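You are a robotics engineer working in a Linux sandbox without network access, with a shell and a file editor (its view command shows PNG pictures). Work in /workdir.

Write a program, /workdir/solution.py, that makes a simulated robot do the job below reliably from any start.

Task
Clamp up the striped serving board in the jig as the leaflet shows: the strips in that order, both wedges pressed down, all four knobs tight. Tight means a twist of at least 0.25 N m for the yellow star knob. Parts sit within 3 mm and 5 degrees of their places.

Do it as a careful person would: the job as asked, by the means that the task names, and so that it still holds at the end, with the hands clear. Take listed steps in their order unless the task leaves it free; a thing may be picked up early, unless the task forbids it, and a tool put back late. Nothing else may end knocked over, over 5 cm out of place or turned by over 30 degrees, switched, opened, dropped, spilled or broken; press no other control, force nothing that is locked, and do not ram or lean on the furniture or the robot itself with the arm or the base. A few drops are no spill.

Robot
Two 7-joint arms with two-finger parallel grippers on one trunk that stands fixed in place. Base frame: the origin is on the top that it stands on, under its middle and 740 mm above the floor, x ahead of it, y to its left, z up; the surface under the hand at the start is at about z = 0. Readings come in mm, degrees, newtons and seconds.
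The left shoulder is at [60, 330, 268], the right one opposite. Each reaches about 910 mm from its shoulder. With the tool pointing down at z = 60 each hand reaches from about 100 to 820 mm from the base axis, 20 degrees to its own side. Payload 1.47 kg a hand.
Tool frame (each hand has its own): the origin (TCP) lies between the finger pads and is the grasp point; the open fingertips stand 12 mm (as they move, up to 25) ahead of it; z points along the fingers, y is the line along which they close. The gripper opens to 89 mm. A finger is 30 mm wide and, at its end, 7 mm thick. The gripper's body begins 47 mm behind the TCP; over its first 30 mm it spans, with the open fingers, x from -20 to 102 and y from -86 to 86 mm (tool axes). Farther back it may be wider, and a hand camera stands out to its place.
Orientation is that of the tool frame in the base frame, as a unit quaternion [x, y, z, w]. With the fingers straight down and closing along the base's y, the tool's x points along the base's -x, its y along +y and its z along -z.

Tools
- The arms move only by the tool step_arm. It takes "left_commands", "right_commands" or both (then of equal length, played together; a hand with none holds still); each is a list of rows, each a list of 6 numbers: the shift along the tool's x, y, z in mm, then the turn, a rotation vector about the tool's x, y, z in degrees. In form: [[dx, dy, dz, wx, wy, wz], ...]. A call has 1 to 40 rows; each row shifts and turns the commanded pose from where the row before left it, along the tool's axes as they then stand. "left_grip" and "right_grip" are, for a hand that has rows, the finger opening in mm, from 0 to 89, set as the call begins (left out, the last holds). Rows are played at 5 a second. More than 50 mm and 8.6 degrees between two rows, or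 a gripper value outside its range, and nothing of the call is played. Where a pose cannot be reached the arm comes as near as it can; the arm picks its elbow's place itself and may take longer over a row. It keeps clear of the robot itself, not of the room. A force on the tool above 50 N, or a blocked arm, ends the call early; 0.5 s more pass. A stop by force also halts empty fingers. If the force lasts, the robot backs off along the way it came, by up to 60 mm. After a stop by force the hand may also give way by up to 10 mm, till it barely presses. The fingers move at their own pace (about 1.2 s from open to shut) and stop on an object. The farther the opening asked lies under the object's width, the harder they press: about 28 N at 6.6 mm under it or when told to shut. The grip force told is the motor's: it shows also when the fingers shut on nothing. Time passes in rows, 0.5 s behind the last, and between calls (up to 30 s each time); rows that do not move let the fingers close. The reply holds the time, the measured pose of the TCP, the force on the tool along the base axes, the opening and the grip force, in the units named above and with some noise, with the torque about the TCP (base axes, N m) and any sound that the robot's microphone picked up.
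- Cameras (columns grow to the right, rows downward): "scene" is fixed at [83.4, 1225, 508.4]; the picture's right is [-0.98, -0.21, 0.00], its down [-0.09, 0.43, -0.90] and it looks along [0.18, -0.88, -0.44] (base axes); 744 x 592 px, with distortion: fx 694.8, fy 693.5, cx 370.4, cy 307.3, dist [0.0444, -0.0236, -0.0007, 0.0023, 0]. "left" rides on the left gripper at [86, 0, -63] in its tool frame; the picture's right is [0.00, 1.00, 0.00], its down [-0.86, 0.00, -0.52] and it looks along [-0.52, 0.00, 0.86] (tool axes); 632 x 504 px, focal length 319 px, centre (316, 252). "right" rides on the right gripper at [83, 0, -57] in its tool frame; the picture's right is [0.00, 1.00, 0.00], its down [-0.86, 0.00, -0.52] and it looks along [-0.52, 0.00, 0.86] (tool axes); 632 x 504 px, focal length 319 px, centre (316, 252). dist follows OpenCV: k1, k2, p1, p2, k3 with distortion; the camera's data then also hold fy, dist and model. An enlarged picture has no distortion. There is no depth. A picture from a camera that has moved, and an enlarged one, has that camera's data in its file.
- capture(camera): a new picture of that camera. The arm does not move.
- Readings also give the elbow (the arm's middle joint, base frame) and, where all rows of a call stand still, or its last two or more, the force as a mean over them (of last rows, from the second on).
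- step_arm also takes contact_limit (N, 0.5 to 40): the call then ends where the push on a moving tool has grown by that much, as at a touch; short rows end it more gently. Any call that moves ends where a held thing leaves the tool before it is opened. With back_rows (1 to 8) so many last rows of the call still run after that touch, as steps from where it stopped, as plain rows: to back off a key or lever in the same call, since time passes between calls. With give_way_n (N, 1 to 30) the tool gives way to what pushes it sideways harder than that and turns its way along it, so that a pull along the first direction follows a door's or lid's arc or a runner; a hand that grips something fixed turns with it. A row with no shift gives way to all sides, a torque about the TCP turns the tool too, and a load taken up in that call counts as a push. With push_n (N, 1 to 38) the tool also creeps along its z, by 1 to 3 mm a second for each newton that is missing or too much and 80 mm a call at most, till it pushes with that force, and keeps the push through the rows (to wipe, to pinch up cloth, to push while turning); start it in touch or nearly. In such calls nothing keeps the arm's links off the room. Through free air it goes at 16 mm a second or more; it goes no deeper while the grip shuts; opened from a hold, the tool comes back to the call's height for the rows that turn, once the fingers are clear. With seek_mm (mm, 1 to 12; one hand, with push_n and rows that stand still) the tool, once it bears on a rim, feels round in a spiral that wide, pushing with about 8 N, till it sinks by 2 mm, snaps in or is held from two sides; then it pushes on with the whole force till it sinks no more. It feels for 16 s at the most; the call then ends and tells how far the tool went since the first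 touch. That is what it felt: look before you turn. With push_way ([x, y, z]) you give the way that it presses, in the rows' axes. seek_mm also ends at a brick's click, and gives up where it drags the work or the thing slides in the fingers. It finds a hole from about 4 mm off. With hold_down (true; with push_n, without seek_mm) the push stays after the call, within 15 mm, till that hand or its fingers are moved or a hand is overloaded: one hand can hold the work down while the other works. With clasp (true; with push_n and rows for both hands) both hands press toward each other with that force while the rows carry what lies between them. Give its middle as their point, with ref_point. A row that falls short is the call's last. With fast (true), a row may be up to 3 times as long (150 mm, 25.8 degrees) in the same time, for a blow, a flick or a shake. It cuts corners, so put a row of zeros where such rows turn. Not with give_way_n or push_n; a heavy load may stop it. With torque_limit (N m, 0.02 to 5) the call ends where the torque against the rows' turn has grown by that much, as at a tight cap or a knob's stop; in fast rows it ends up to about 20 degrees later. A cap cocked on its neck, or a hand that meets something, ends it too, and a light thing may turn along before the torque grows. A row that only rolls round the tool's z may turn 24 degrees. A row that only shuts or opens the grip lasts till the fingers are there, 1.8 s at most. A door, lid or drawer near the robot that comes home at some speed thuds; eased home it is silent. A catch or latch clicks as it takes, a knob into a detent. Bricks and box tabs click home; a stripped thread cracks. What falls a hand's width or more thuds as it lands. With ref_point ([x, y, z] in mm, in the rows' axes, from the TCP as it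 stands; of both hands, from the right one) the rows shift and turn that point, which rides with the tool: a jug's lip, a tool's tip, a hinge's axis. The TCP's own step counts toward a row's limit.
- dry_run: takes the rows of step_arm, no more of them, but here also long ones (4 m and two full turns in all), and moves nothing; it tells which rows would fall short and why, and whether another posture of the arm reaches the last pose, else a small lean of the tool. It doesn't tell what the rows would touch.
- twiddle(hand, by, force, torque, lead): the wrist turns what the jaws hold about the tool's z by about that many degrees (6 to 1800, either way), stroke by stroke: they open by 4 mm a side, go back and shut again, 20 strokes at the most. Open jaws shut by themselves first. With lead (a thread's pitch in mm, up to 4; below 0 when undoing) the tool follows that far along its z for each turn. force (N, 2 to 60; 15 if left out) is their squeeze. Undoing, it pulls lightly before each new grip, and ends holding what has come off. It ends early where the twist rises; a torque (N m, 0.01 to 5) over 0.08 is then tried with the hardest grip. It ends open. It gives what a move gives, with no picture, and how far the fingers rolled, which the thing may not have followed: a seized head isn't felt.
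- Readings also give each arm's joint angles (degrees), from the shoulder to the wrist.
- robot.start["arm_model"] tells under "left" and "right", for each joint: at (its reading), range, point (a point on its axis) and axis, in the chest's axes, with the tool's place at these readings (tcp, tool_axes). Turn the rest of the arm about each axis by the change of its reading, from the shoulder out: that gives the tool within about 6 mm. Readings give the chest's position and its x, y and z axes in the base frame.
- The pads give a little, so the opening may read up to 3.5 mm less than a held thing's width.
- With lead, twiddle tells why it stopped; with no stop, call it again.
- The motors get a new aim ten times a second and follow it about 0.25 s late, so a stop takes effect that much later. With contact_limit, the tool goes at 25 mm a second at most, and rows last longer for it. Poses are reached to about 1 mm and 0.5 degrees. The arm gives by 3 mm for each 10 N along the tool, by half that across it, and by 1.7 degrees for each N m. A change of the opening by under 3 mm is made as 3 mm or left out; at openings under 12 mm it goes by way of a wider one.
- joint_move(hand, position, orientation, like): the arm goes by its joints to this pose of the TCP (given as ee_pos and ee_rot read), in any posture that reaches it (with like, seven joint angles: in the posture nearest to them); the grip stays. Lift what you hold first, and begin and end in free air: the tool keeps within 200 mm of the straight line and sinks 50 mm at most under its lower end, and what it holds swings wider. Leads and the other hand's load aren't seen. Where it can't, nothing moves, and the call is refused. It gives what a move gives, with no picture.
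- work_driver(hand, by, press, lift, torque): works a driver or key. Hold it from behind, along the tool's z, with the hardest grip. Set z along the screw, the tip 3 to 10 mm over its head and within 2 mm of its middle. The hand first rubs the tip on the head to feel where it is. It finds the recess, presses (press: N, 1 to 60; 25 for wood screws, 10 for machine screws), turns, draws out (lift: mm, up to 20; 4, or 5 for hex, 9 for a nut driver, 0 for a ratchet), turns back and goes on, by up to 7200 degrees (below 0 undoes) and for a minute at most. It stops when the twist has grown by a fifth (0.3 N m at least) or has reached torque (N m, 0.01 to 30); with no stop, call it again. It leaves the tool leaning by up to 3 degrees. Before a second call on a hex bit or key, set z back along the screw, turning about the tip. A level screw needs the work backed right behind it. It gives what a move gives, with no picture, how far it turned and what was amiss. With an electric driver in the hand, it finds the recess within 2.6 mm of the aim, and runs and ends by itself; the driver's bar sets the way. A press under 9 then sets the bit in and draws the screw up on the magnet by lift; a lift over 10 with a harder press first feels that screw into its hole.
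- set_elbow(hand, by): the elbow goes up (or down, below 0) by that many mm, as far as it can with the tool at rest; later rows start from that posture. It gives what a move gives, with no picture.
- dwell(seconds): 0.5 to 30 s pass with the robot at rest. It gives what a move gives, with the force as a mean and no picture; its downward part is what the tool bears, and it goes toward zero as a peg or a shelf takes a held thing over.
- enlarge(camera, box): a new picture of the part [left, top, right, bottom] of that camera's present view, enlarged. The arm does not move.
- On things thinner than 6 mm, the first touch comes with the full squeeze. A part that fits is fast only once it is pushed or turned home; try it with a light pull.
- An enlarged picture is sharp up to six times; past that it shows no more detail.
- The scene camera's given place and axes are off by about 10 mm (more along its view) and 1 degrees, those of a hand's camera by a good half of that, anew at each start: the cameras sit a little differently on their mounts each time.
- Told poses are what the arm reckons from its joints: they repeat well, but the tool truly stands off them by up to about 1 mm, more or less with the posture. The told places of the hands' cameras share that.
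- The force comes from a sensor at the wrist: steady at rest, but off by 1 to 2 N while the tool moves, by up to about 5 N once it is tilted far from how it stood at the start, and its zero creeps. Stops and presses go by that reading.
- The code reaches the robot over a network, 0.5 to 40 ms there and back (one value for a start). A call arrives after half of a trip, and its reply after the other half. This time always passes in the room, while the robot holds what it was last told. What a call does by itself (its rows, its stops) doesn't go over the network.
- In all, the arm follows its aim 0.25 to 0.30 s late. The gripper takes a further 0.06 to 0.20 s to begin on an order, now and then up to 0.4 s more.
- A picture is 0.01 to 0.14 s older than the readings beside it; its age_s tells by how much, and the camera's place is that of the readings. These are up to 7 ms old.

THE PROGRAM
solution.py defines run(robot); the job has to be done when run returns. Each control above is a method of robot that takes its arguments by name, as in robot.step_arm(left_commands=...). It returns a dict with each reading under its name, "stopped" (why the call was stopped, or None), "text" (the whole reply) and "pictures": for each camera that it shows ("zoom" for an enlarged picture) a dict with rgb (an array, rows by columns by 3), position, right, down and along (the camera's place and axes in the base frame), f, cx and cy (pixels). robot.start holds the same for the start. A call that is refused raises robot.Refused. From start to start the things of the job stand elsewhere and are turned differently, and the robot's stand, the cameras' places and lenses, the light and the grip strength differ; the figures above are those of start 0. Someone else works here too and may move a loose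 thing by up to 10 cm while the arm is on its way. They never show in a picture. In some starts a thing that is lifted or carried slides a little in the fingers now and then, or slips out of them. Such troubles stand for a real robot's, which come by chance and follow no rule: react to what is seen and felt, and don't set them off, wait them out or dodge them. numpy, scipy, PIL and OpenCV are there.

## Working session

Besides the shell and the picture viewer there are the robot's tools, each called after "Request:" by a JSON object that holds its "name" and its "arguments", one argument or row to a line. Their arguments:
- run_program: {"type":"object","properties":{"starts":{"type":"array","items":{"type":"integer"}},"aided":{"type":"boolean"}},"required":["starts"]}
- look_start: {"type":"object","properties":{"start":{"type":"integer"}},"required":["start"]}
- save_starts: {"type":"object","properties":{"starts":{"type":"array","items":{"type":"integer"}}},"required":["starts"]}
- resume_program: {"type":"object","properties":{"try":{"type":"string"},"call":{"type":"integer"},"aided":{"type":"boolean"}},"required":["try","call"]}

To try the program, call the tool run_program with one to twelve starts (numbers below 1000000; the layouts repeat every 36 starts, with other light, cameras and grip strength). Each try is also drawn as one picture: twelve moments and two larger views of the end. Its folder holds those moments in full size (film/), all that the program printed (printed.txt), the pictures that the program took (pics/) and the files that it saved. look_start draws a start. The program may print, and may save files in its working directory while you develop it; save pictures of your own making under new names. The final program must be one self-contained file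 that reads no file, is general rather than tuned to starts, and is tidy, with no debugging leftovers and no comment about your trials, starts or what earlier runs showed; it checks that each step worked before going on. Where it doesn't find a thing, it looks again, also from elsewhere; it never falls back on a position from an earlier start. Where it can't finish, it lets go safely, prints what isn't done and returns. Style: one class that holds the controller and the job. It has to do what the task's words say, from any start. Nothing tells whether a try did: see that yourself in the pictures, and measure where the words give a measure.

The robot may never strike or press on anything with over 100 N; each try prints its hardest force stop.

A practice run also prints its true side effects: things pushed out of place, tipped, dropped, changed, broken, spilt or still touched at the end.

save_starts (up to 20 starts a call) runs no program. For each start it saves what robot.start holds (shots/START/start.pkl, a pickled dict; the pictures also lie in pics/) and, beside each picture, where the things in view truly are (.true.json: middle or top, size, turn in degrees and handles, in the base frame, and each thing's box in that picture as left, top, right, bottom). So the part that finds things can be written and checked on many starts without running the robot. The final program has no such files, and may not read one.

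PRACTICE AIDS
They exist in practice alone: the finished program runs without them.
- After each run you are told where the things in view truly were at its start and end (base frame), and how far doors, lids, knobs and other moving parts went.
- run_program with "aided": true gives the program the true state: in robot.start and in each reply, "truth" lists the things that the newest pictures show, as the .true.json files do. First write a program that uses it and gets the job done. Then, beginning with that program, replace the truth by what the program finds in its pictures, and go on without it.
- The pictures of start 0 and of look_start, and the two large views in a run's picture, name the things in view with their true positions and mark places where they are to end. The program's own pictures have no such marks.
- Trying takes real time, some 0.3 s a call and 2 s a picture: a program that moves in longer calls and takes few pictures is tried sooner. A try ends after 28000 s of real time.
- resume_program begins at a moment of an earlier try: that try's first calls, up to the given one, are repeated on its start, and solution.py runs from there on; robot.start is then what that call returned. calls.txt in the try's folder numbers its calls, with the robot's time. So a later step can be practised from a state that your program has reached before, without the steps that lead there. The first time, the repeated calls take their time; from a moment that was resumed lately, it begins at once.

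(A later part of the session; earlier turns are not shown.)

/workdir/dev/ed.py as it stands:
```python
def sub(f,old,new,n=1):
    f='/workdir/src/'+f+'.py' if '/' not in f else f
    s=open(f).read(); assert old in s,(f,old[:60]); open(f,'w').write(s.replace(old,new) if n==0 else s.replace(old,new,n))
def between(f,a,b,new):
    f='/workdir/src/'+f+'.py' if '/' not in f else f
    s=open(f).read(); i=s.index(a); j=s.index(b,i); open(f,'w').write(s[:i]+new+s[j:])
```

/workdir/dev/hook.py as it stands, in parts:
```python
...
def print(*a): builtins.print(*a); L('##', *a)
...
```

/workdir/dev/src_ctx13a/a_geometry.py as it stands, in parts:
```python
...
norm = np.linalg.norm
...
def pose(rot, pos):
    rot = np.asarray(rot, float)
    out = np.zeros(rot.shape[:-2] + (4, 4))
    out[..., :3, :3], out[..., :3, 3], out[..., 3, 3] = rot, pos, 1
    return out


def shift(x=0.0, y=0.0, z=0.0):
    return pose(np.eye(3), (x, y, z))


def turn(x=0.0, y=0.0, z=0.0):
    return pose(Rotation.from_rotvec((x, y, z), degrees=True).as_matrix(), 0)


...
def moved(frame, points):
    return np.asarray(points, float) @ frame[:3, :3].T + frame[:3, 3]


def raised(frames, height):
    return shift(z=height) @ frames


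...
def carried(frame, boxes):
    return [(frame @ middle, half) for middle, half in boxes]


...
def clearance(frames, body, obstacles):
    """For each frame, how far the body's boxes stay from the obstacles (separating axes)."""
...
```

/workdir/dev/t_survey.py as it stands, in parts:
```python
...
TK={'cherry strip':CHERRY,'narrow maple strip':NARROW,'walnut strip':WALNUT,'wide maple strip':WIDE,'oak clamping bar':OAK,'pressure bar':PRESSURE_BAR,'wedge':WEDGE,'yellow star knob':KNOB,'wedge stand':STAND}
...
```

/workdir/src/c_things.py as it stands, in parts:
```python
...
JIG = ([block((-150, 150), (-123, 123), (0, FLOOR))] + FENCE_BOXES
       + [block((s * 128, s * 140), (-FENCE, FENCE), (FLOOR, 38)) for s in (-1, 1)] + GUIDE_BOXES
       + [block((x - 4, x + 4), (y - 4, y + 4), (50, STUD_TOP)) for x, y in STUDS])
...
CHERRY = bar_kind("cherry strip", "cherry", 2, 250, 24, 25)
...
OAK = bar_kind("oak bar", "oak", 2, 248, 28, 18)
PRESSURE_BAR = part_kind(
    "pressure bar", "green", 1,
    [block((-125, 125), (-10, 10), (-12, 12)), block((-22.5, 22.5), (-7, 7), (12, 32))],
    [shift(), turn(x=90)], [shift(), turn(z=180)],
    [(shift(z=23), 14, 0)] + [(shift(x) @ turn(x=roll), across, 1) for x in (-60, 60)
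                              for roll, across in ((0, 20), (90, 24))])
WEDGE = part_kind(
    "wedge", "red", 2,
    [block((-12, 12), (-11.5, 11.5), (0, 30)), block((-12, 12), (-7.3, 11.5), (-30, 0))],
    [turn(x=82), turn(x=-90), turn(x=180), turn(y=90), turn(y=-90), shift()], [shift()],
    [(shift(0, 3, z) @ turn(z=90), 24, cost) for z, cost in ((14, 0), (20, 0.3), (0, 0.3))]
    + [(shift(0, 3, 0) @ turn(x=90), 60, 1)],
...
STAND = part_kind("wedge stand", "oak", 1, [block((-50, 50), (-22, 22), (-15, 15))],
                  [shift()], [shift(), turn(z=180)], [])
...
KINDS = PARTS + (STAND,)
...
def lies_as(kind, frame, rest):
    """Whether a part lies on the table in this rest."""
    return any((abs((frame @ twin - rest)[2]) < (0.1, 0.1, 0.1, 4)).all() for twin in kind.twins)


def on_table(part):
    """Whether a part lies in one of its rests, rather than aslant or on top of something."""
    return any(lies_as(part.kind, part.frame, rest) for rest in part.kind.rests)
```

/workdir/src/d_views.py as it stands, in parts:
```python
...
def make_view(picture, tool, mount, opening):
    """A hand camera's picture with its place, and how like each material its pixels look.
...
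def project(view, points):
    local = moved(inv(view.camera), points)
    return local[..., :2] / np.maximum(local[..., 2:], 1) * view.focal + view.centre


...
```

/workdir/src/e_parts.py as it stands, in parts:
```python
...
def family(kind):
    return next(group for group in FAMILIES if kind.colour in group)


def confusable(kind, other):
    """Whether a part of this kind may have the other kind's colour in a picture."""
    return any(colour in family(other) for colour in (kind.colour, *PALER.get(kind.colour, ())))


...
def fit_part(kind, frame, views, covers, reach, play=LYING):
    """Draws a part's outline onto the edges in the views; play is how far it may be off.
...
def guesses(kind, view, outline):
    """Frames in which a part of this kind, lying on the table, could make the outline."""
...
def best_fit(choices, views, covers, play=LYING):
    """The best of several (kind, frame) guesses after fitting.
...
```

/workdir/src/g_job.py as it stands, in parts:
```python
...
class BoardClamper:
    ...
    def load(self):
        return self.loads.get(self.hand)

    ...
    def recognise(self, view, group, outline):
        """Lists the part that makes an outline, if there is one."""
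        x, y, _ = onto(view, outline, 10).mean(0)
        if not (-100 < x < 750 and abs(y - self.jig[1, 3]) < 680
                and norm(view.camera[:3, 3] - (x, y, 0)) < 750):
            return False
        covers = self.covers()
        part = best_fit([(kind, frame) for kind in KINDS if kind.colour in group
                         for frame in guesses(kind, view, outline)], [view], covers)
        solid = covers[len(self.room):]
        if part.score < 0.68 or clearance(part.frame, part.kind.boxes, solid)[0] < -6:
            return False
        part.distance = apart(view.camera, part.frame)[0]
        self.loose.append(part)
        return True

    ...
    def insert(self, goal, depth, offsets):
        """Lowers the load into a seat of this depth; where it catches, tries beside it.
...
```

```bash
cd /workdir; export OMP_NUM_THREADS=1; R=$(cd runs; ls -d 041_* 043_* 044_*); timeout 570 python3 dev/t_survey.py dev/src_ctx13a 1 $R > /tmp/old.txt 2>&1 & timeout 570 python3 dev/t_survey.py src 1 $R > /tmp/new.txt 2>&1; wait; cat /tmp/old.txt | cut -c1-230; echo; cat /tmp/new.txt | cut -c1-230; cat dev/sv.py | head -30
```

```text
041_start100 guides 1.64 2.33 10s missed [] false [('knob', [70, -159, 10], 0.87)]
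041_start101 guides 1.79 2.22 16s missed ['pressure bar'] false [('narrow maple strip', [-97, 440, 12], 0.74), ('knob', [126, -140, 11], 0.93)]
041_start102 guides 1.65 1.77 13s missed [] false []
041_start103 guides 1.30 1.24 11s missed ['wide maple strip', 'yellow star knob'] false [('knob', [86, 39, 11], 0.93)]
041_start104 guides 2.55 1.98 10s missed ['yellow star knob'] false []
041_start105 guides 2.28 1.69 13s missed [] false []
041_start106 guides 1.98 3.06 11s missed ['narrow maple strip'] false []
041_start107 guides 1.37 1.63 11s missed [] false [('knob', [188, 290, 10], 0.96)]
041_start108 guides 1.28 1.39 12s missed ['narrow maple strip', 'pressure bar'] false [('narrow maple strip', [488, 9, 12], 0.69)]
041_start109 guides 2.05 2.78 12s missed ['cherry strip'] false [('walnut strip', ['cherry strip'], 0.72), ('knob', [34, -108, 10], 0.8)]
041_start110 guides 1.29 1.69 12s missed [] false [('knob', [103, 28, 10], 0.95)]
041_start111 guides 1.54 1.43 10s missed ['narrow maple strip'] false []
043_start112 guides 2.50 0.41 10s missed ['pressure bar'] false [('oak bar', [647, -415, 9], 0.78)]
043_start113 guides 1.61 3.29 10s missed [] false [('knob', [98, 170, 11], 0.94)]
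043_start140 guides 2.46 1.99 12s missed ['narrow maple strip', 'cherry strip'] false [('cherry strip', [473, -306, 12], 0.87)]
043_start145 guides 1.59 2.69 13s missed [] false [('knob', [37, -107, 10], 0.7)]
044_start120 guides 1.35 1.40 11s missed [] false [('knob', [140, 86, 11], 0.84)]
044_start121 guides 1.14 2.13 9s missed [] false [('knob', [188, -82, 11], 0.78)]
044_start122 guides 0.72 1.36 24s missed ['narrow maple strip'] false [('knob', [101, -39, 11], 0.95)]
044_start123 guides 1.19 1.40 12s missed [] false []
044_start124 guides 1.39 1.62 20s missed ['cherry strip'] false [('knob', [67, -143, 10], 0.83)]
044_start125 guides 1.32 0.77 13s missed ['wide maple strip'] false [('narrow maple strip', [-97, 138, 12], 0.79), ('narrow maple strip', ['wide maple strip'], 0.74)]
044_start126 guides 1.48 0.92 14s missed ['wide maple strip', 'narrow maple strip', 'yellow star knob'] false []
044_start127 guides 1.35 1.41 21s missed ['wide maple strip'] false [('narrow maple strip', ['wide maple strip'], 0.75), ('knob', [74, -120, 10], 0.93)]
044_start128 guides 1.77 0.28 10s missed [] false [('knob', [137, 201, 10], 0.84)]
044_start129 guides 1.23 1.33 12s missed ['narrow maple strip', 'yellow star knob'] false []
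044_start130 guides 1.23 1.24 12s missed ['narrow maple strip'] false [('knob', [87, 31, 11], 0.91)]
044_start131 guides 2.42 1.96 10s missed ['narrow maple strip'] false []

041_start100 guides 0.79/0.00 0.85/0.00 12s missed [] false [('knob', [70, -159, 10], 0.87)]
041_start101 guides 0.79/0.00 0.82/0.00 18s missed ['pressure bar'] false [('narrow maple strip', [-97, 440, 12], 0.74), ('knob', [126, -140, 11], 0.93)]
041_start102 guides 0.83/0.00 0.81/0.00 13s missed [] false []
041_start103 guides 0.86/0.04 0.89/0.07 12s missed ['wide maple strip', 'yellow star knob'] false [('knob', [86, 39, 11], 0.93)]
041_start104 guides 0.96/0.01 0.96/0.00 10s missed ['yellow star knob'] false []
041_start105 guides 0.94/0.03 0.94/0.01 16s missed [] false []
041_start106 guides 0.90/0.01 0.97/0.00 12s missed ['narrow maple strip'] false [('wide maple strip', [-101, 138, 14], 0.8)]
041_start107 guides 0.84/0.01 0.85/0.04 13s missed [] false [('knob', [188, 290, 10], 0.96)]
041_start108 guides 0.83/0.03 0.83/0.01 12s missed ['narrow maple strip', 'pressure bar'] false [('narrow maple strip', [488, 9, 12], 0.69)]
041_start109 guides 0.90/0.03 0.94/0.01 13s missed ['cherry strip'] false [('walnut strip', ['cherry strip'], 0.72), ('knob', [34, -108, 10], 0.8)]
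041_start110 guides 0.82/0.00 0.82/0.00 10s missed [] false [('knob', [103, 28, 10], 0.95)]
041_start111 guides 0.73/0.00 0.76/0.00 10s missed ['narrow maple strip'] false []
043_start112 guides 0.76/0.03 0.74/0.00 11s missed ['pressure bar'] false [('oak bar', [647, -415, 9], 0.78)]
043_start113 guides 0.86/0.01 0.90/0.00 11s missed [] false [('knob', [98, 170, 11], 0.94)]
043_start140 guides 0.94/0.01 0.96/0.00 13s missed ['narrow maple strip', 'cherry strip'] false [('cherry strip', [473, -306, 12], 0.87)]
043_start145 guides 0.82/0.03 0.83/0.00 13s missed [] false [('knob', [37, -107, 10], 0.7)]
044_start120 guides 0.77/0.00 0.78/0.00 12s missed [] false [('knob', [140, 86, 11], 0.84)]
044_start121 guides 0.85/0.02 0.90/0.03 11s missed [] false [('knob', [188, -82, 11], 0.78)]
044_start122 guides 0.84/0.23 0.89/0.23 39s missed ['narrow maple strip'] false [('knob', [101, -39, 11], 0.95)]
044_start123 guides 0.84/0.10 0.81/0.05 15s missed [] false []
044_start124 guides 0.78/0.01 0.81/0.01 15s missed [] false [('knob', [67, -143, 10], 0.83)]
044_start125 guides 0.82/0.01 0.83/0.02 17s missed ['wide maple strip'] false [('wide maple strip', [-103, 138, 12], 0.79), ('narrow maple strip', ['wide maple strip'], 0.74)]
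044_start126 guides 0.84/0.03 0.85/0.04 16s missed ['wide maple strip', 'narrow maple strip', 'yellow star knob'] false []
044_start127 guides 0.82/0.01 0.81/0.00 28s missed ['wide maple strip'] false [('narrow maple strip', ['wide maple strip'], 0.75), ('knob', [74, -120, 10], 0.93)]
044_start128 guides 0.78/0.00 0.60/0.00 11s missed [] false [('knob', [137, 201, 10], 0.84)]
044_start129 guides 0.89/0.02 0.87/0.00 15s missed ['narrow maple strip', 'yellow star knob'] false []
044_start130 guides 0.82/0.00 0.76/0.00 15s missed ['narrow maple strip'] false [('knob', [87, 31, 11], 0.91)]
044_start131 guides 0.87/0.01 0.86/0.00 10s missed ['narrow maple strip'] false []
"""sv.py run out cols scale n... : logged views with the model drawn in"""
exec(open('/workdir/dev/off.py').read())
def logged(run,n):
    d=pickle.load(open(f'{run}/v/{n:04d}.pkl','rb')); rgb=cv2.imread(f'{run}/v/{n:04d}.png')[...,::-1].copy()
    return make_view(dict(rgb=rgb,f=319.2,cx=316,cy=252),d['tool'],d['mount'],d['opening']),d
if __name__=='__main__':
    run,out,cols,sc=sys.argv[1],sys.argv[2],int(sys.argv[3]),float(sys.argv[4]); ims=[]
    ns=[int(a) for a in sys.argv[5:]] or sorted(int(f[-8:-4]) for f in glob.glob(run+'/v/*.pkl'))
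    for n in ns:
        v,d=logged(run,n); P=[(KINDS[k],T) for k,T in d['loose']+d['placed']]
        if d['load']: P.append((KINDS[d['load'][0]],v.tool@d['load'][1]))
        im=draw(v,P,2)
        if d['jig'] is not None:
            for u in (project(v,moved(d['jig'],SCREWS))+.5)*2-.5: cv2.circle(im,tuple(int(x) for x in np.clip(u,-99,9999)),3,(255,0,255),-1)
        im=cv2.resize(im,None,fx=sc/2,fy=sc/2,interpolation=cv2.INTER_AREA); cv2.putText(im,f"{n} {d['who']}",(4,14),0,.5,(255,0,255)); ims.append(im)
    while len(ims)%cols: ims.append(ims[0]*0)
    cv2.imwrite(out,np.vstack([np.hstack(ims[i:i+cols]) for i in range(0,len(ims),cols)]))
```

```bash
cd /workdir; python3 - <<'E'
import sys; sys.path.insert(0,'dev')
from ed import *
sub('g_job','''        if part.score < 0.68 or clearance(part.frame, part.kind.boxes, solid)[0] < -6:
            return False
''','''        if (part.score < 0.68 or part.frame[0, 3] < -70
                or clearance(part.frame, part.kind.boxes, solid)[0] < -6):
            return False
''')
E
cat > dev/t_close.py <<'E'
"""inspect / take / check views under glare: t_close.py SRC GAIN..."""
import sys; sys.path.insert(0, '/workdir/dev'); sys.argv.insert(2, '1')
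exec(open('/workdir/dev/t_survey.py').read().rsplit("\nif __name__", 1)[0])
def true_pose(t):
    k=TK[t['name']]; c=np.array(t['centre']); a=t['yaw'] + 90 * (k is OAK)
    return shift(*(c - (0, 0, 10 * (k is PRESSURE_BAR)))) @ turn(z=a) @ turn(x=t['tilt'] if k is WEDGE else 0)
files = sorted(glob.glob('/workdir/runs/04[03]_*/v/*.pkl') + glob.glob('/workdir/runs/037_start2[2368]/v/*.pkl') + glob.glob('/workdir/runs/032_start1[0247]/v/*.pkl'))
for gain in map(float, sys.argv[3:]):
    R = {}; rng = np.random.default_rng(1)
    for f in files:
        d = pickle.load(open(f, 'rb'))
        if d['who'] not in ('look_at<inspect', 'look_at<check') or not d['truth']: continue
        rgb = np.clip(cv2.imread(f[:-4] + '.png')[..., ::-1] * gain, 0, 255); v = make_view(dict(rgb=rgb, f=319.2, cx=316, cy=252), d['tool'], d['mount'], d['opening'])
        P = [(TK[t['name']], true_pose(t), t) for t in d['truth'] if t['name'] in TK]
        inspect = d['who'].endswith('inspect')
        if inspect: C = [p for p in P if p[1][2, 3] < 24 and p[0] is not STAND]
        else: C = [p for p in P if p[1][2, 3] > 30 and not any(norm(p[1][:3, 3] - T[:3, 3]) < 9 for _, T in d['placed'])]
        if not C: continue
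        k, T, t = min(C, key=lambda p: norm(project(v, p[1][:3, 3]) - v.centre))
        if norm(project(v, T[:3, 3]) - v.centre) > 130 or (inspect and not on_table(Record(kind=k, frame=T))): continue
        covers = carried(d['jig'], JIG) + [b for q, U, _ in P if U is not T and (U[2, 3] < 24 or U[2, 3] > 30) for b in carried(U, q.boxes)]
        if inspect:
            U = shift(*rng.normal(0, 2, 2)) @ T; outline = project(v, moved(U, k.points))
            kinds = [q for q in KINDS if (confusable(k, q) or confusable(q, k) or family(q) == family(k) or k is CHERRY and family(q) == family(OAK))] if hasattr(S, 'confusable') else [q for q in KINDS if family(q) == family(k) or k is CHERRY and family(q) == family(OAK)]
            fit = best_fit([(k, U)] + [(q, g) for q in kinds for g in guesses(q, v, outline)], [v], covers)
            res = 'wrong' if fit.kind is not k or not lies_as(k, fit.frame, raised(pose(T[:3, :3], (0, 0, 0)), T[2, 3])) and k.long else 'good' if fit.score > .8 else 'fair' if fit.score > .6 else 'lost'
            if res == 'wrong' and fit.score <= .6: res = 'lost'
            if res == 'wrong': print('   ', f[14:], k.name, '->', fit.kind.name, '%.2f %.2f' % (fit.score, fit.likeness), fit.frame[2, 2].round(1))
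        else:
            fit = fit_part(k, T, [v], covers, 6); res = 'good' if fit.agreement > .6 and norm(fit.frame[:3, 3] - T[:3, 3]) < 3.5 else 'lost'
        R.setdefault((d['who'][8:], k.name), []).append(res)
    print('gain', gain)
    for key, r in sorted(R.items()): print('  ', key, {x: r.count(x) for x in sorted(set(r))}, flush=True)
E
export OMP_NUM_THREADS=1; timeout 570 python3 dev/t_close.py dev/src_ctx13a 1 1.5 2 > /tmp/old.txt 2>&1 & timeout 570 python3 dev/t_close.py src 1 1.5 2 > /tmp/new.txt 2>&1; wait; grep -v "^    " /tmp/old.txt; echo NEW; cat /tmp/new.txt
```

```text
gain 1.0
   ('check', 'cherry strip') {'good': 36}
   ('check', 'narrow maple strip') {'good': 37}
   ('check', 'oak bar') {'good': 36}
   ('check', 'pressure bar') {'good': 18}
   ('check', 'walnut strip') {'good': 36}
   ('check', 'wedge') {'good': 36}
   ('check', 'wide maple strip') {'good': 18}
   ('inspect', 'cherry strip') {'fair': 3, 'good': 40, 'lost': 1, 'wrong': 3}
   ('inspect', 'knob') {'fair': 10, 'good': 188, 'lost': 2}
   ('inspect', 'narrow maple strip') {'fair': 3, 'good': 41, 'lost': 2, 'wrong': 1}
   ('inspect', 'oak bar') {'good': 42}
   ('inspect', 'pressure bar') {'fair': 6, 'good': 18}
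   ('inspect', 'walnut strip') {'fair': 1, 'good': 41}
   ('inspect', 'wedge') {'fair': 9, 'good': 110}
   ('inspect', 'wide maple strip') {'good': 18, 'lost': 3, 'wrong': 1}
gain 1.5
   ('check', 'cherry strip') {'good': 19, 'lost': 17}
   ('check', 'narrow maple strip') {'good': 30, 'lost': 7}
   ('check', 'oak bar') {'good': 36}
   ('check', 'pressure bar') {'good': 18}
   ('check', 'walnut strip') {'good': 36}
   ('check', 'wedge') {'good': 30, 'lost': 6}
   ('check', 'wide maple strip') {'good': 18}
   ('inspect', 'cherry strip') {'good': 20, 'lost': 4, 'wrong': 23}
   ('inspect', 'knob') {'fair': 24, 'good': 170, 'lost': 6}
   ('inspect', 'narrow maple strip') {'fair': 3, 'good': 43, 'wrong': 1}
   ('inspect', 'oak bar') {'good': 42}
   ('inspect', 'pressure bar') {'fair': 9, 'good': 15}
   ('inspect', 'walnut strip') {'good': 42}
   ('inspect', 'wedge') {'fair': 23, 'good': 76, 'lost': 20}
   ('inspect', 'wide maple strip') {'fair': 4, 'good': 18}
gain 2.0
   ('check', 'cherry strip') {'good': 4, 'lost': 32}
   ('check', 'narrow maple strip') {'good': 20, 'lost': 17}
   ('check', 'oak bar') {'good': 35, 'lost': 1}
   ('check', 'pressure bar') {'good': 17, 'lost': 1}
   ('check', 'walnut strip') {'good': 33, 'lost': 3}
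   ('check', 'wedge') {'good': 12, 'lost': 24}
   ('check', 'wide maple strip') {'good': 13, 'lost': 5}
   ('inspect', 'cherry strip') {'good': 4, 'lost': 7, 'wrong': 36}
   ('inspect', 'knob') {'fair': 42, 'good': 131, 'lost': 27}
   ('inspect', 'narrow maple strip') {'fair': 2, 'good': 44, 'wrong': 1}
   ('inspect', 'oak bar') {'good': 42}
   ('inspect', 'pressure bar') {'fair': 11, 'good': 11, 'lost': 2}
   ('inspect', 'walnut strip') {'fair': 5, 'good': 35, 'lost': 2}
   ('inspect', 'wedge') {'fair': 23, 'good': 30, 'lost': 66}
   ('inspect', 'wide maple strip') {'fair': 2, 'good': 19, 'lost': 1}
NEW
    040_start48/v/0105.pkl wide maple strip -> wide maple strip 0.84 0.69 0.0
    040_start48/v/0114.pkl wide maple strip -> narrow maple strip 0.63 0.94 1.0
    040_start75/v/0117.pkl narrow maple strip -> wide maple strip 0.63 1.00 1.0
    040_start78/v/0379.pkl cherry strip -> cherry strip 0.96 1.00 0.0
gain 1.0
   ('check', 'cherry strip') {'good': 36}
   ('check', 'narrow maple strip') {'good': 37}
   ('check', 'oak bar') {'good': 36}
   ('check', 'pressure bar') {'good': 18}
   ('check', 'walnut strip') {'good': 36}
   ('check', 'wedge') {'good': 36}
   ('check', 'wide maple strip') {'good': 18}
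   ('inspect', 'cherry strip') {'fair': 1, 'good': 45, 'wrong': 1}
   ('inspect', 'knob') {'fair': 9, 'good': 190, 'lost': 1}
   ('inspect', 'narrow maple strip') {'fair': 3, 'good': 43, 'wrong': 1}
   ('inspect', 'oak bar') {'good': 42}
   ('inspect', 'pressure bar') {'fair': 6, 'good': 18}
   ('inspect', 'walnut strip') {'fair': 1, 'good': 41}
   ('inspect', 'wedge') {'fair': 9, 'good': 110}
   ('inspect', 'wide maple strip') {'fair': 2, 'good': 18, 'wrong': 2}
    032_start10/v/0294.pkl cherry strip -> wide maple strip 0.70 1.00 1.0
    032_start17/v/0082.pkl cherry strip -> wide maple strip 0.66 1.00 1.0
    037_start26/v/0076.pkl cherry strip -> wide maple strip 0.66 1.00 1.0
    040_start48/v/0190.pkl cherry strip -> wide maple strip 0.85 0.40 -0.0
    040_start48/v/0193.pkl cherry strip -> wide maple strip 0.66 1.00 1.0
    040_start75/v/0098.pkl cherry strip -> wide maple strip 0.65 1.00 1.0
    040_start75/v/0101.pkl cherry strip -> oak bar 0.90 0.16 0.0
    040_start75/v/0114.pkl cherry strip -> wide maple strip 0.78 0.51 0.0
    040_start75/v/0117.pkl narrow maple strip -> wide maple strip 0.62 1.00 1.0
    040_start75/v/0347.pkl cherry strip -> wide maple strip 0.62 1.00 1.0
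    043_start145/v/0105.pkl cherry strip -> wide maple strip 0.64 1.00 1.0
    043_start145/v/0337.pkl cherry strip -> wide maple strip 0.64 1.00 1.0
gain 1.5
   ('check', 'cherry strip') {'good': 34, 'lost': 2}
   ('check', 'narrow maple strip') {'good': 30, 'lost': 7}
   ('check', 'oak bar') {'good': 36}
   ('check', 'pressure bar') {'good': 18}
   ('check', 'walnut strip') {'good': 36}
   ('check', 'wedge') {'good': 36}
   ('check', 'wide maple strip') {'good': 18}
   ('inspect', 'cherry strip') {'good': 34, 'lost': 2, 'wrong': 11}
   ('inspect', 'knob') {'fair': 13, 'good': 185, 'lost': 2}
   ('inspect', 'narrow maple strip') {'fair': 3, 'good': 43, 'wrong': 1}
   ('inspect', 'oak bar') {'good': 42}
   ('inspect', 'pressure bar') {'fair': 9, 'good': 15}
   ('inspect', 'walnut strip') {'good': 42}
   ('inspect', 'wedge') {'fair': 11, 'good': 108}
   ('inspect', 'wide maple strip') {'fair': 4, 'good': 18}
    032_start10/v/0075.pkl cherry strip -> wide maple strip 0.75 0.55 0.0
    032_start10/v/0294.pkl cherry strip -> wide maple strip 0.72 1.00 1.0
    032_start10/v/0296.pkl cherry strip -> wide maple strip 0.76 1.00 1.0
    032_start12/v/0310.pkl cherry strip -> wide maple strip 0.72 1.00 1.0
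    032_start14/v/0079.pkl cherry strip -> wide maple strip 0.65 1.00 1.0
    032_start17/v/0082.pkl cherry strip -> wide maple strip 0.70 0.78 0.0
    032_start17/v/0281.pkl cherry strip -> wide maple strip 0.62 1.00 1.0
    037_start23/v/0079.pkl cherry strip -> wide maple strip 0.71 1.00 1.0
    037_start26/v/0076.pkl cherry strip -> wide maple strip 0.67 1.00 1.0
    037_start26/v/0300.pkl cherry strip -> wide maple strip 0.66 1.00 1.0
    037_start28/v/0313.pkl cherry strip -> wide maple strip 0.63 1.00 1.0
    040_start48/v/0193.pkl cherry strip -> wide maple strip 0.63 1.00 1.0
    040_start48/v/0224.pkl cherry strip -> wide maple strip 0.81 0.56 0.0
    040_start48/v/0508.pkl cherry strip -> wide maple strip 0.60 1.00 1.0
    040_start57/v/0409.pkl cherry strip -> wide maple strip 0.65 1.00 1.0
    040_start61/v/0104.pkl cherry strip -> wide maple strip 0.62 1.00 1.0
    040_start75/v/0098.pkl cherry strip -> wide maple strip 0.83 0.78 0.0
    040_start75/v/0101.pkl cherry strip -> narrow maple strip 0.71 0.77 -0.0
    040_start75/v/0114.pkl cherry strip -> wide maple strip 0.73 0.76 -0.0
    040_start75/v/0117.pkl narrow maple strip -> wide maple strip 0.69 1.00 1.0
    040_start75/v/0347.pkl cherry strip -> wide maple strip 0.79 0.72 -0.0
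    040_start78/v/0097.pkl cherry strip -> wide maple strip 0.64 1.00 1.0
    040_start78/v/0357.pkl cherry strip -> wide maple strip 0.63 1.00 1.0
    040_start78/v/0379.pkl cherry strip -> wide maple strip 0.77 1.00 1.0
    043_start112/v/0108.pkl cherry strip -> wide maple strip 0.63 1.00 1.0
    043_start112/v/0335.pkl cherry strip -> wide maple strip 0.79 0.41 0.0
    043_start113/v/0348.pkl cherry strip -> wide maple strip 0.75 1.00 1.0
    043_start145/v/0105.pkl cherry strip -> wide maple strip 0.81 0.78 -0.0
    043_start145/v/0337.pkl cherry strip -> wide maple strip 0.85 0.82 -0.0
gain 2.0
   ('check', 'cherry strip') {'good': 18, 'lost': 18}
   ('check', 'narrow maple strip') {'good': 20, 'lost': 17}
   ('check', 'oak bar') {'good': 35, 'lost': 1}
   ('check', 'pressure bar') {'good': 17, 'lost': 1}
   ('check', 'walnut strip') {'good': 34, 'lost': 2}
   ('check', 'wedge') {'good': 31, 'lost': 5}
   ('check', 'wide maple strip') {'good': 13, 'lost': 5}
   ('inspect', 'cherry strip') {'fair': 2, 'good': 13, 'lost': 4, 'wrong': 28}
   ('inspect', 'knob') {'fair': 25, 'good': 168, 'lost': 7}
   ('inspect', 'narrow maple strip') {'fair': 2, 'good': 44, 'wrong': 1}
   ('inspect', 'oak bar') {'good': 42}
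   ('inspect', 'pressure bar') {'fair': 11, 'good': 11, 'lost': 2}
   ('inspect', 'walnut strip') {'fair': 4, 'good': 37, 'lost': 1}
   ('inspect', 'wedge') {'fair': 13, 'good': 99, 'lost': 7}
   ('inspect', 'wide maple strip') {'fair': 2, 'good': 19, 'lost': 1}
```

```bash
cd /workdir && ls && ls src dev && wc -l src/* && cat dev/build.sh
```

```text
dev
pics
runs
shots
solution.py
src
start0
dev:
build.sh
cal0.py
colfit.py
colset.py
ed.py
final_v1.py
final_v2.py
hook.py
kin.py
knobset.pkl
knobset.py
lg.sh
meas.py
meas2.py
mont.py
mounts.pkl
mv.py
off.py
rp.py
src_ctx10a
src_ctx11a
src_ctx12a
src_ctx12b
src_ctx13a
src_ctx4
src_ctx8a
st.py
sv.py
t_acc.py
t_all.py
t_cal.py
t_cal2.py
t_close.py
t_det.py
t_dq.py
t_flip.py
t_held.py
t_insp.py
t_jig.py
t_knob.py
t_pick.py
t_plan.py
t_pull.py
t_recal.py
t_rests.py
t_route.py
t_self.py
t_survey.py
t_take.py
t_turns.py
t_uf.py
t_yaw.py
tab.py
tr.py
x_flip.py
x_self.py
x_twist.py
x_uf.py
xlib.py
ylib.py

src:
a_geometry.py
b_robot.py
c_things.py
d_views.py
e_parts.py
f_plans.py
g_job.py
  126 src/a_geometry.py
  110 src/b_robot.py
  162 src/c_things.py
  223 src/d_views.py
  230 src/e_parts.py
   82 src/f_plans.py
 1032 src/g_job.py
 1965 total
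#!/bin/bash
# build.sh final | build.sh [STOP [RESUME]]
cd /workdir
cat src/[a-z]_*.py > solution.py
if [ "$1" != final ]; then printf '\nINJECT = '${INJECT:-0}'\nSTOP = %s\nRESUME = "/workdir/%s"\n' "${1:-None}" "$2" >> solution.py; cat dev/hook.py >> solution.py; fi
python3 -c "import ast;ast.parse(open('solution.py').read())"
```

```bash
cd /workdir && diff -r dev/src_ctx13a src
```

```text
diff -r dev/src_ctx13a/c_things.py src/c_things.py
10,13c10,13
< JIG = ([block((-150, 150), (-123, 123), (0, FLOOR))]
<        + [block((-150, 150), (s * FENCE, s * 123), (FLOOR, 50.5)) for s in (-1, 1)]
<        + [block((s * 128, s * 140), (-FENCE, FENCE), (FLOOR, 38)) for s in (-1, 1)]
<        + [block((x - 18, x + 18), (-FENCE, -79), (FLOOR, 58)) for x in GUIDES]
---
> FENCE_BOXES = [block((-150, 150), (s * FENCE, s * 123), (FLOOR, 50.5)) for s in (-1, 1)]
> GUIDE_BOXES = [block((x - 18, x + 18), (-FENCE, -79), (FLOOR, 58)) for x in GUIDES]
> JIG = ([block((-150, 150), (-123, 123), (0, FLOOR))] + FENCE_BOXES
>        + [block((s * 128, s * 140), (-FENCE, FENCE), (FLOOR, 38)) for s in (-1, 1)] + GUIDE_BOXES
diff -r dev/src_ctx13a/d_views.py src/d_views.py
16a17,18
> # What a material can look like where the light is so strong that the picture's red is clipped.
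> PALER = {"cherry": ("oak",), "maple": ("ground",), "red": ("cherry", "walnut"), "yellow": ("maple", "oak")}
20c22,25
<     """A hand camera's picture with its place, and how like each material its pixels look."""
---
>     """A hand camera's picture with its place, and how like each material its pixels look.
> 
>     The lenient likeness also counts bright pixels that have the material's paler looks.
>     """
35,40c40,50
<     total = sum(odds.values()) / 255
<     like = {family: sum(odds[colour] for colour in family) for family in FAMILIES}
<     like = {key: (value / total).astype(np.uint8) for key, value in {**like, **odds}.items()}
<     return Record(rgb=rgb, like=like, blue=blue - red, table=np.exp(table[2]) - 8, tool=tool,
<                   opening=opening, camera=tool @ mount, focal=picture["f"],
<                   centre=np.array([picture["cx"], picture["cy"]]) - 0.5)
---
>     total, bright = sum(odds.values()) / 255, np.clip((np.float32(rgb[..., 0]) - 195) / 20, 0, 1)
> 
>     def shares(odds):
>         sums = {family: sum(odds[colour] for colour in family) for family in FAMILIES}
>         return {key: (value / total).astype(np.uint8) for key, value in {**sums, **odds}.items()}
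> 
>     lenient = {colour: odds[colour] + bright * sum(odds[other] for other in PALER.get(colour, ()))
>                for colour in odds}
>     return Record(rgb=rgb, like=shares(odds), lenient=shares(lenient), blue=blue - red,
>                   table=np.exp(table[2]) - 8, tool=tool, opening=opening, camera=tool @ mount,
>                   focal=picture["f"], centre=np.array([picture["cx"], picture["cy"]]) - 0.5)
131,137c141,150
< def guides_side(views, jig):
<     """Positive if the wedge guides show on the side where the frame has them."""
<     spots = np.array([[(x + dx, side * -y, 56) for x in GUIDES for dx in (-15.5, 15.5)
<                        for y in (82, 85, 88)] for side in (1, -1)])
<     blue = sum(sample(np.clip(view.blue, 0, 0.4), project(view, moved(jig, spots)))
<                for view in views)
<     return blue[0].mean() - blue[1].mean()
---
> def guides_share(views, jig):
>     """How much of the floor that the wedge guides alone would hide in this frame shows their blue."""
>     floor = moved(jig, grid(np.arange(-99, 100, 2.0), np.arange(-91, -40, 2.0), FLOOR).reshape(-1, 3))
>     blue = []
>     for view in views:
>         eye, pixels = view.camera[:3, 3], project(view, floor)
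>         behind = (within(view, pixels) & hidden(eye, floor, box_planes(carried(jig, GUIDE_BOXES)))
>                   & ~hidden(eye, floor, box_planes(own_hand(view) + carried(jig, FENCE_BOXES))))
>         blue += list(sample(view.blue, pixels[None])[0][behind] > 0.2)
>     return sum(blue) / max(len(blue), 1)
diff -r dev/src_ctx13a/e_parts.py src/e_parts.py
13a14,18
> def confusable(kind, other):
>     """Whether a part of this kind may have the other kind's colour in a picture."""
>     return any(colour in family(other) for colour in (kind.colour, *PALER.get(kind.colour, ())))
> 
> 
44c49,52
<     like = view.like[family(kind)]
---
>     like, lenient = view.like[family(kind)], view.lenient[family(kind)]
>     inside = project(view, points - 4 * normals)[None]
>     if sample(like, inside).mean() < 0.75 * sample(lenient, inside).mean():
>         like = lenient
114c122,124
<             shades.append(sample(view.like[kind.colour], pixels).mean() / 255)
---
>             plain, lenient = (sample(like[kind.colour], pixels).mean() / 255
>                               for like in (view.like, view.lenient))
>             shades.append(max(plain, 0.7 * lenient))
125c135
<     """The sharpest change of shade along a bar's top, clear of the fingers; high if it ends early."""
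---
>     """The sharpest step to the ground's shade along a bar's top, clear of the fingers; high if it ends early."""
132c142,143
<     return (norm(shades[2:] - shades[:-2], axis=1) * (shown[2:] & shown[:-2])).max()
---
>     bare = np.convolve(shown * sample(view.like["ground"], pixels[None])[0] > 127, np.ones(25), "same") > 2
>     return (norm(shades[2:] - shades[:-2], axis=1) * (shown[2:] & shown[:-2] & bare[1:-1])).max()
142,144c153,155
< def blobs(view, group, covers):
<     """Outlines of the patches of a colour family that no cover accounts for."""
<     mask = np.uint8(view.like[group] > 127)
---
> def blobs(view, like, covers):
>     """Outlines of the patches of a likeness that no cover accounts for."""
>     mask = np.uint8(like > 127)
diff -r dev/src_ctx13a/g_job.py src/g_job.py
308,309c308
<             jig, agreed = fit_screws(views, self.jig, slack, arm=arm)
<             self.jig = jig @ turn(z=0 if guides_side(views, jig) > 0 else 180)
---
>             self.jig, agreed = fit_screws(views, self.jig, slack, arm=arm)
311a311,314
>         lead = guides_share(views, self.jig) - guides_share(views, self.jig @ turn(z=180))
>         if abs(lead) < 0.2:
>             raise RuntimeError("the jig's wedge guides don't show")
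>         self.jig = self.jig @ turn(z=180 * (lead < 0))
359,361c362,365
<         for group in FAMILIES:
<             while any([self.recognise(view, group, outline)
<                        for outline in blobs(view, group, self.covers())]):
---
>         for like, group in product((view.like, view.lenient), FAMILIES):
>             while (like is view.like or group in map(family, self.missing(PARTS))) and any([
>                     self.recognise(view, group, outline)
>                     for outline in blobs(view, like[group], self.covers())]):
377c381,382
<         if part.score < 0.68 or clearance(part.frame, part.kind.boxes, solid)[0] < -6:
---
>         if (part.score < 0.68 or part.frame[0, 3] < -70
>                 or clearance(part.frame, part.kind.boxes, solid)[0] < -6):
409c414
<                     and family(part.kind) in map(family, self.missing(kinds))):
---
>                     and any(confusable(kind, part.kind) for kind in self.missing(kinds))):
443c448,449
<         kinds, views = [kind for kind in KINDS if family(kind) == family(part.kind)], []
---
>         kinds, views = [kind for kind in KINDS if confusable(part.kind, kind)
>                         or confusable(kind, part.kind) and self.missing([kind])], []
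961,962c967,968
<         """Twists a knob till it resists, and returns its angle."""
<         for _ in range(6):
---
>         """Twists a knob till it resists, and returns its angle; weak fingers slip at the first torque."""
>         for torque in [0.4] * 4 + [0.33] * 4:
965c971
<                                            force=40, torque=0.4, lead=PITCH):
---
>                                            force=40, torque=torque, lead=PITCH):
```

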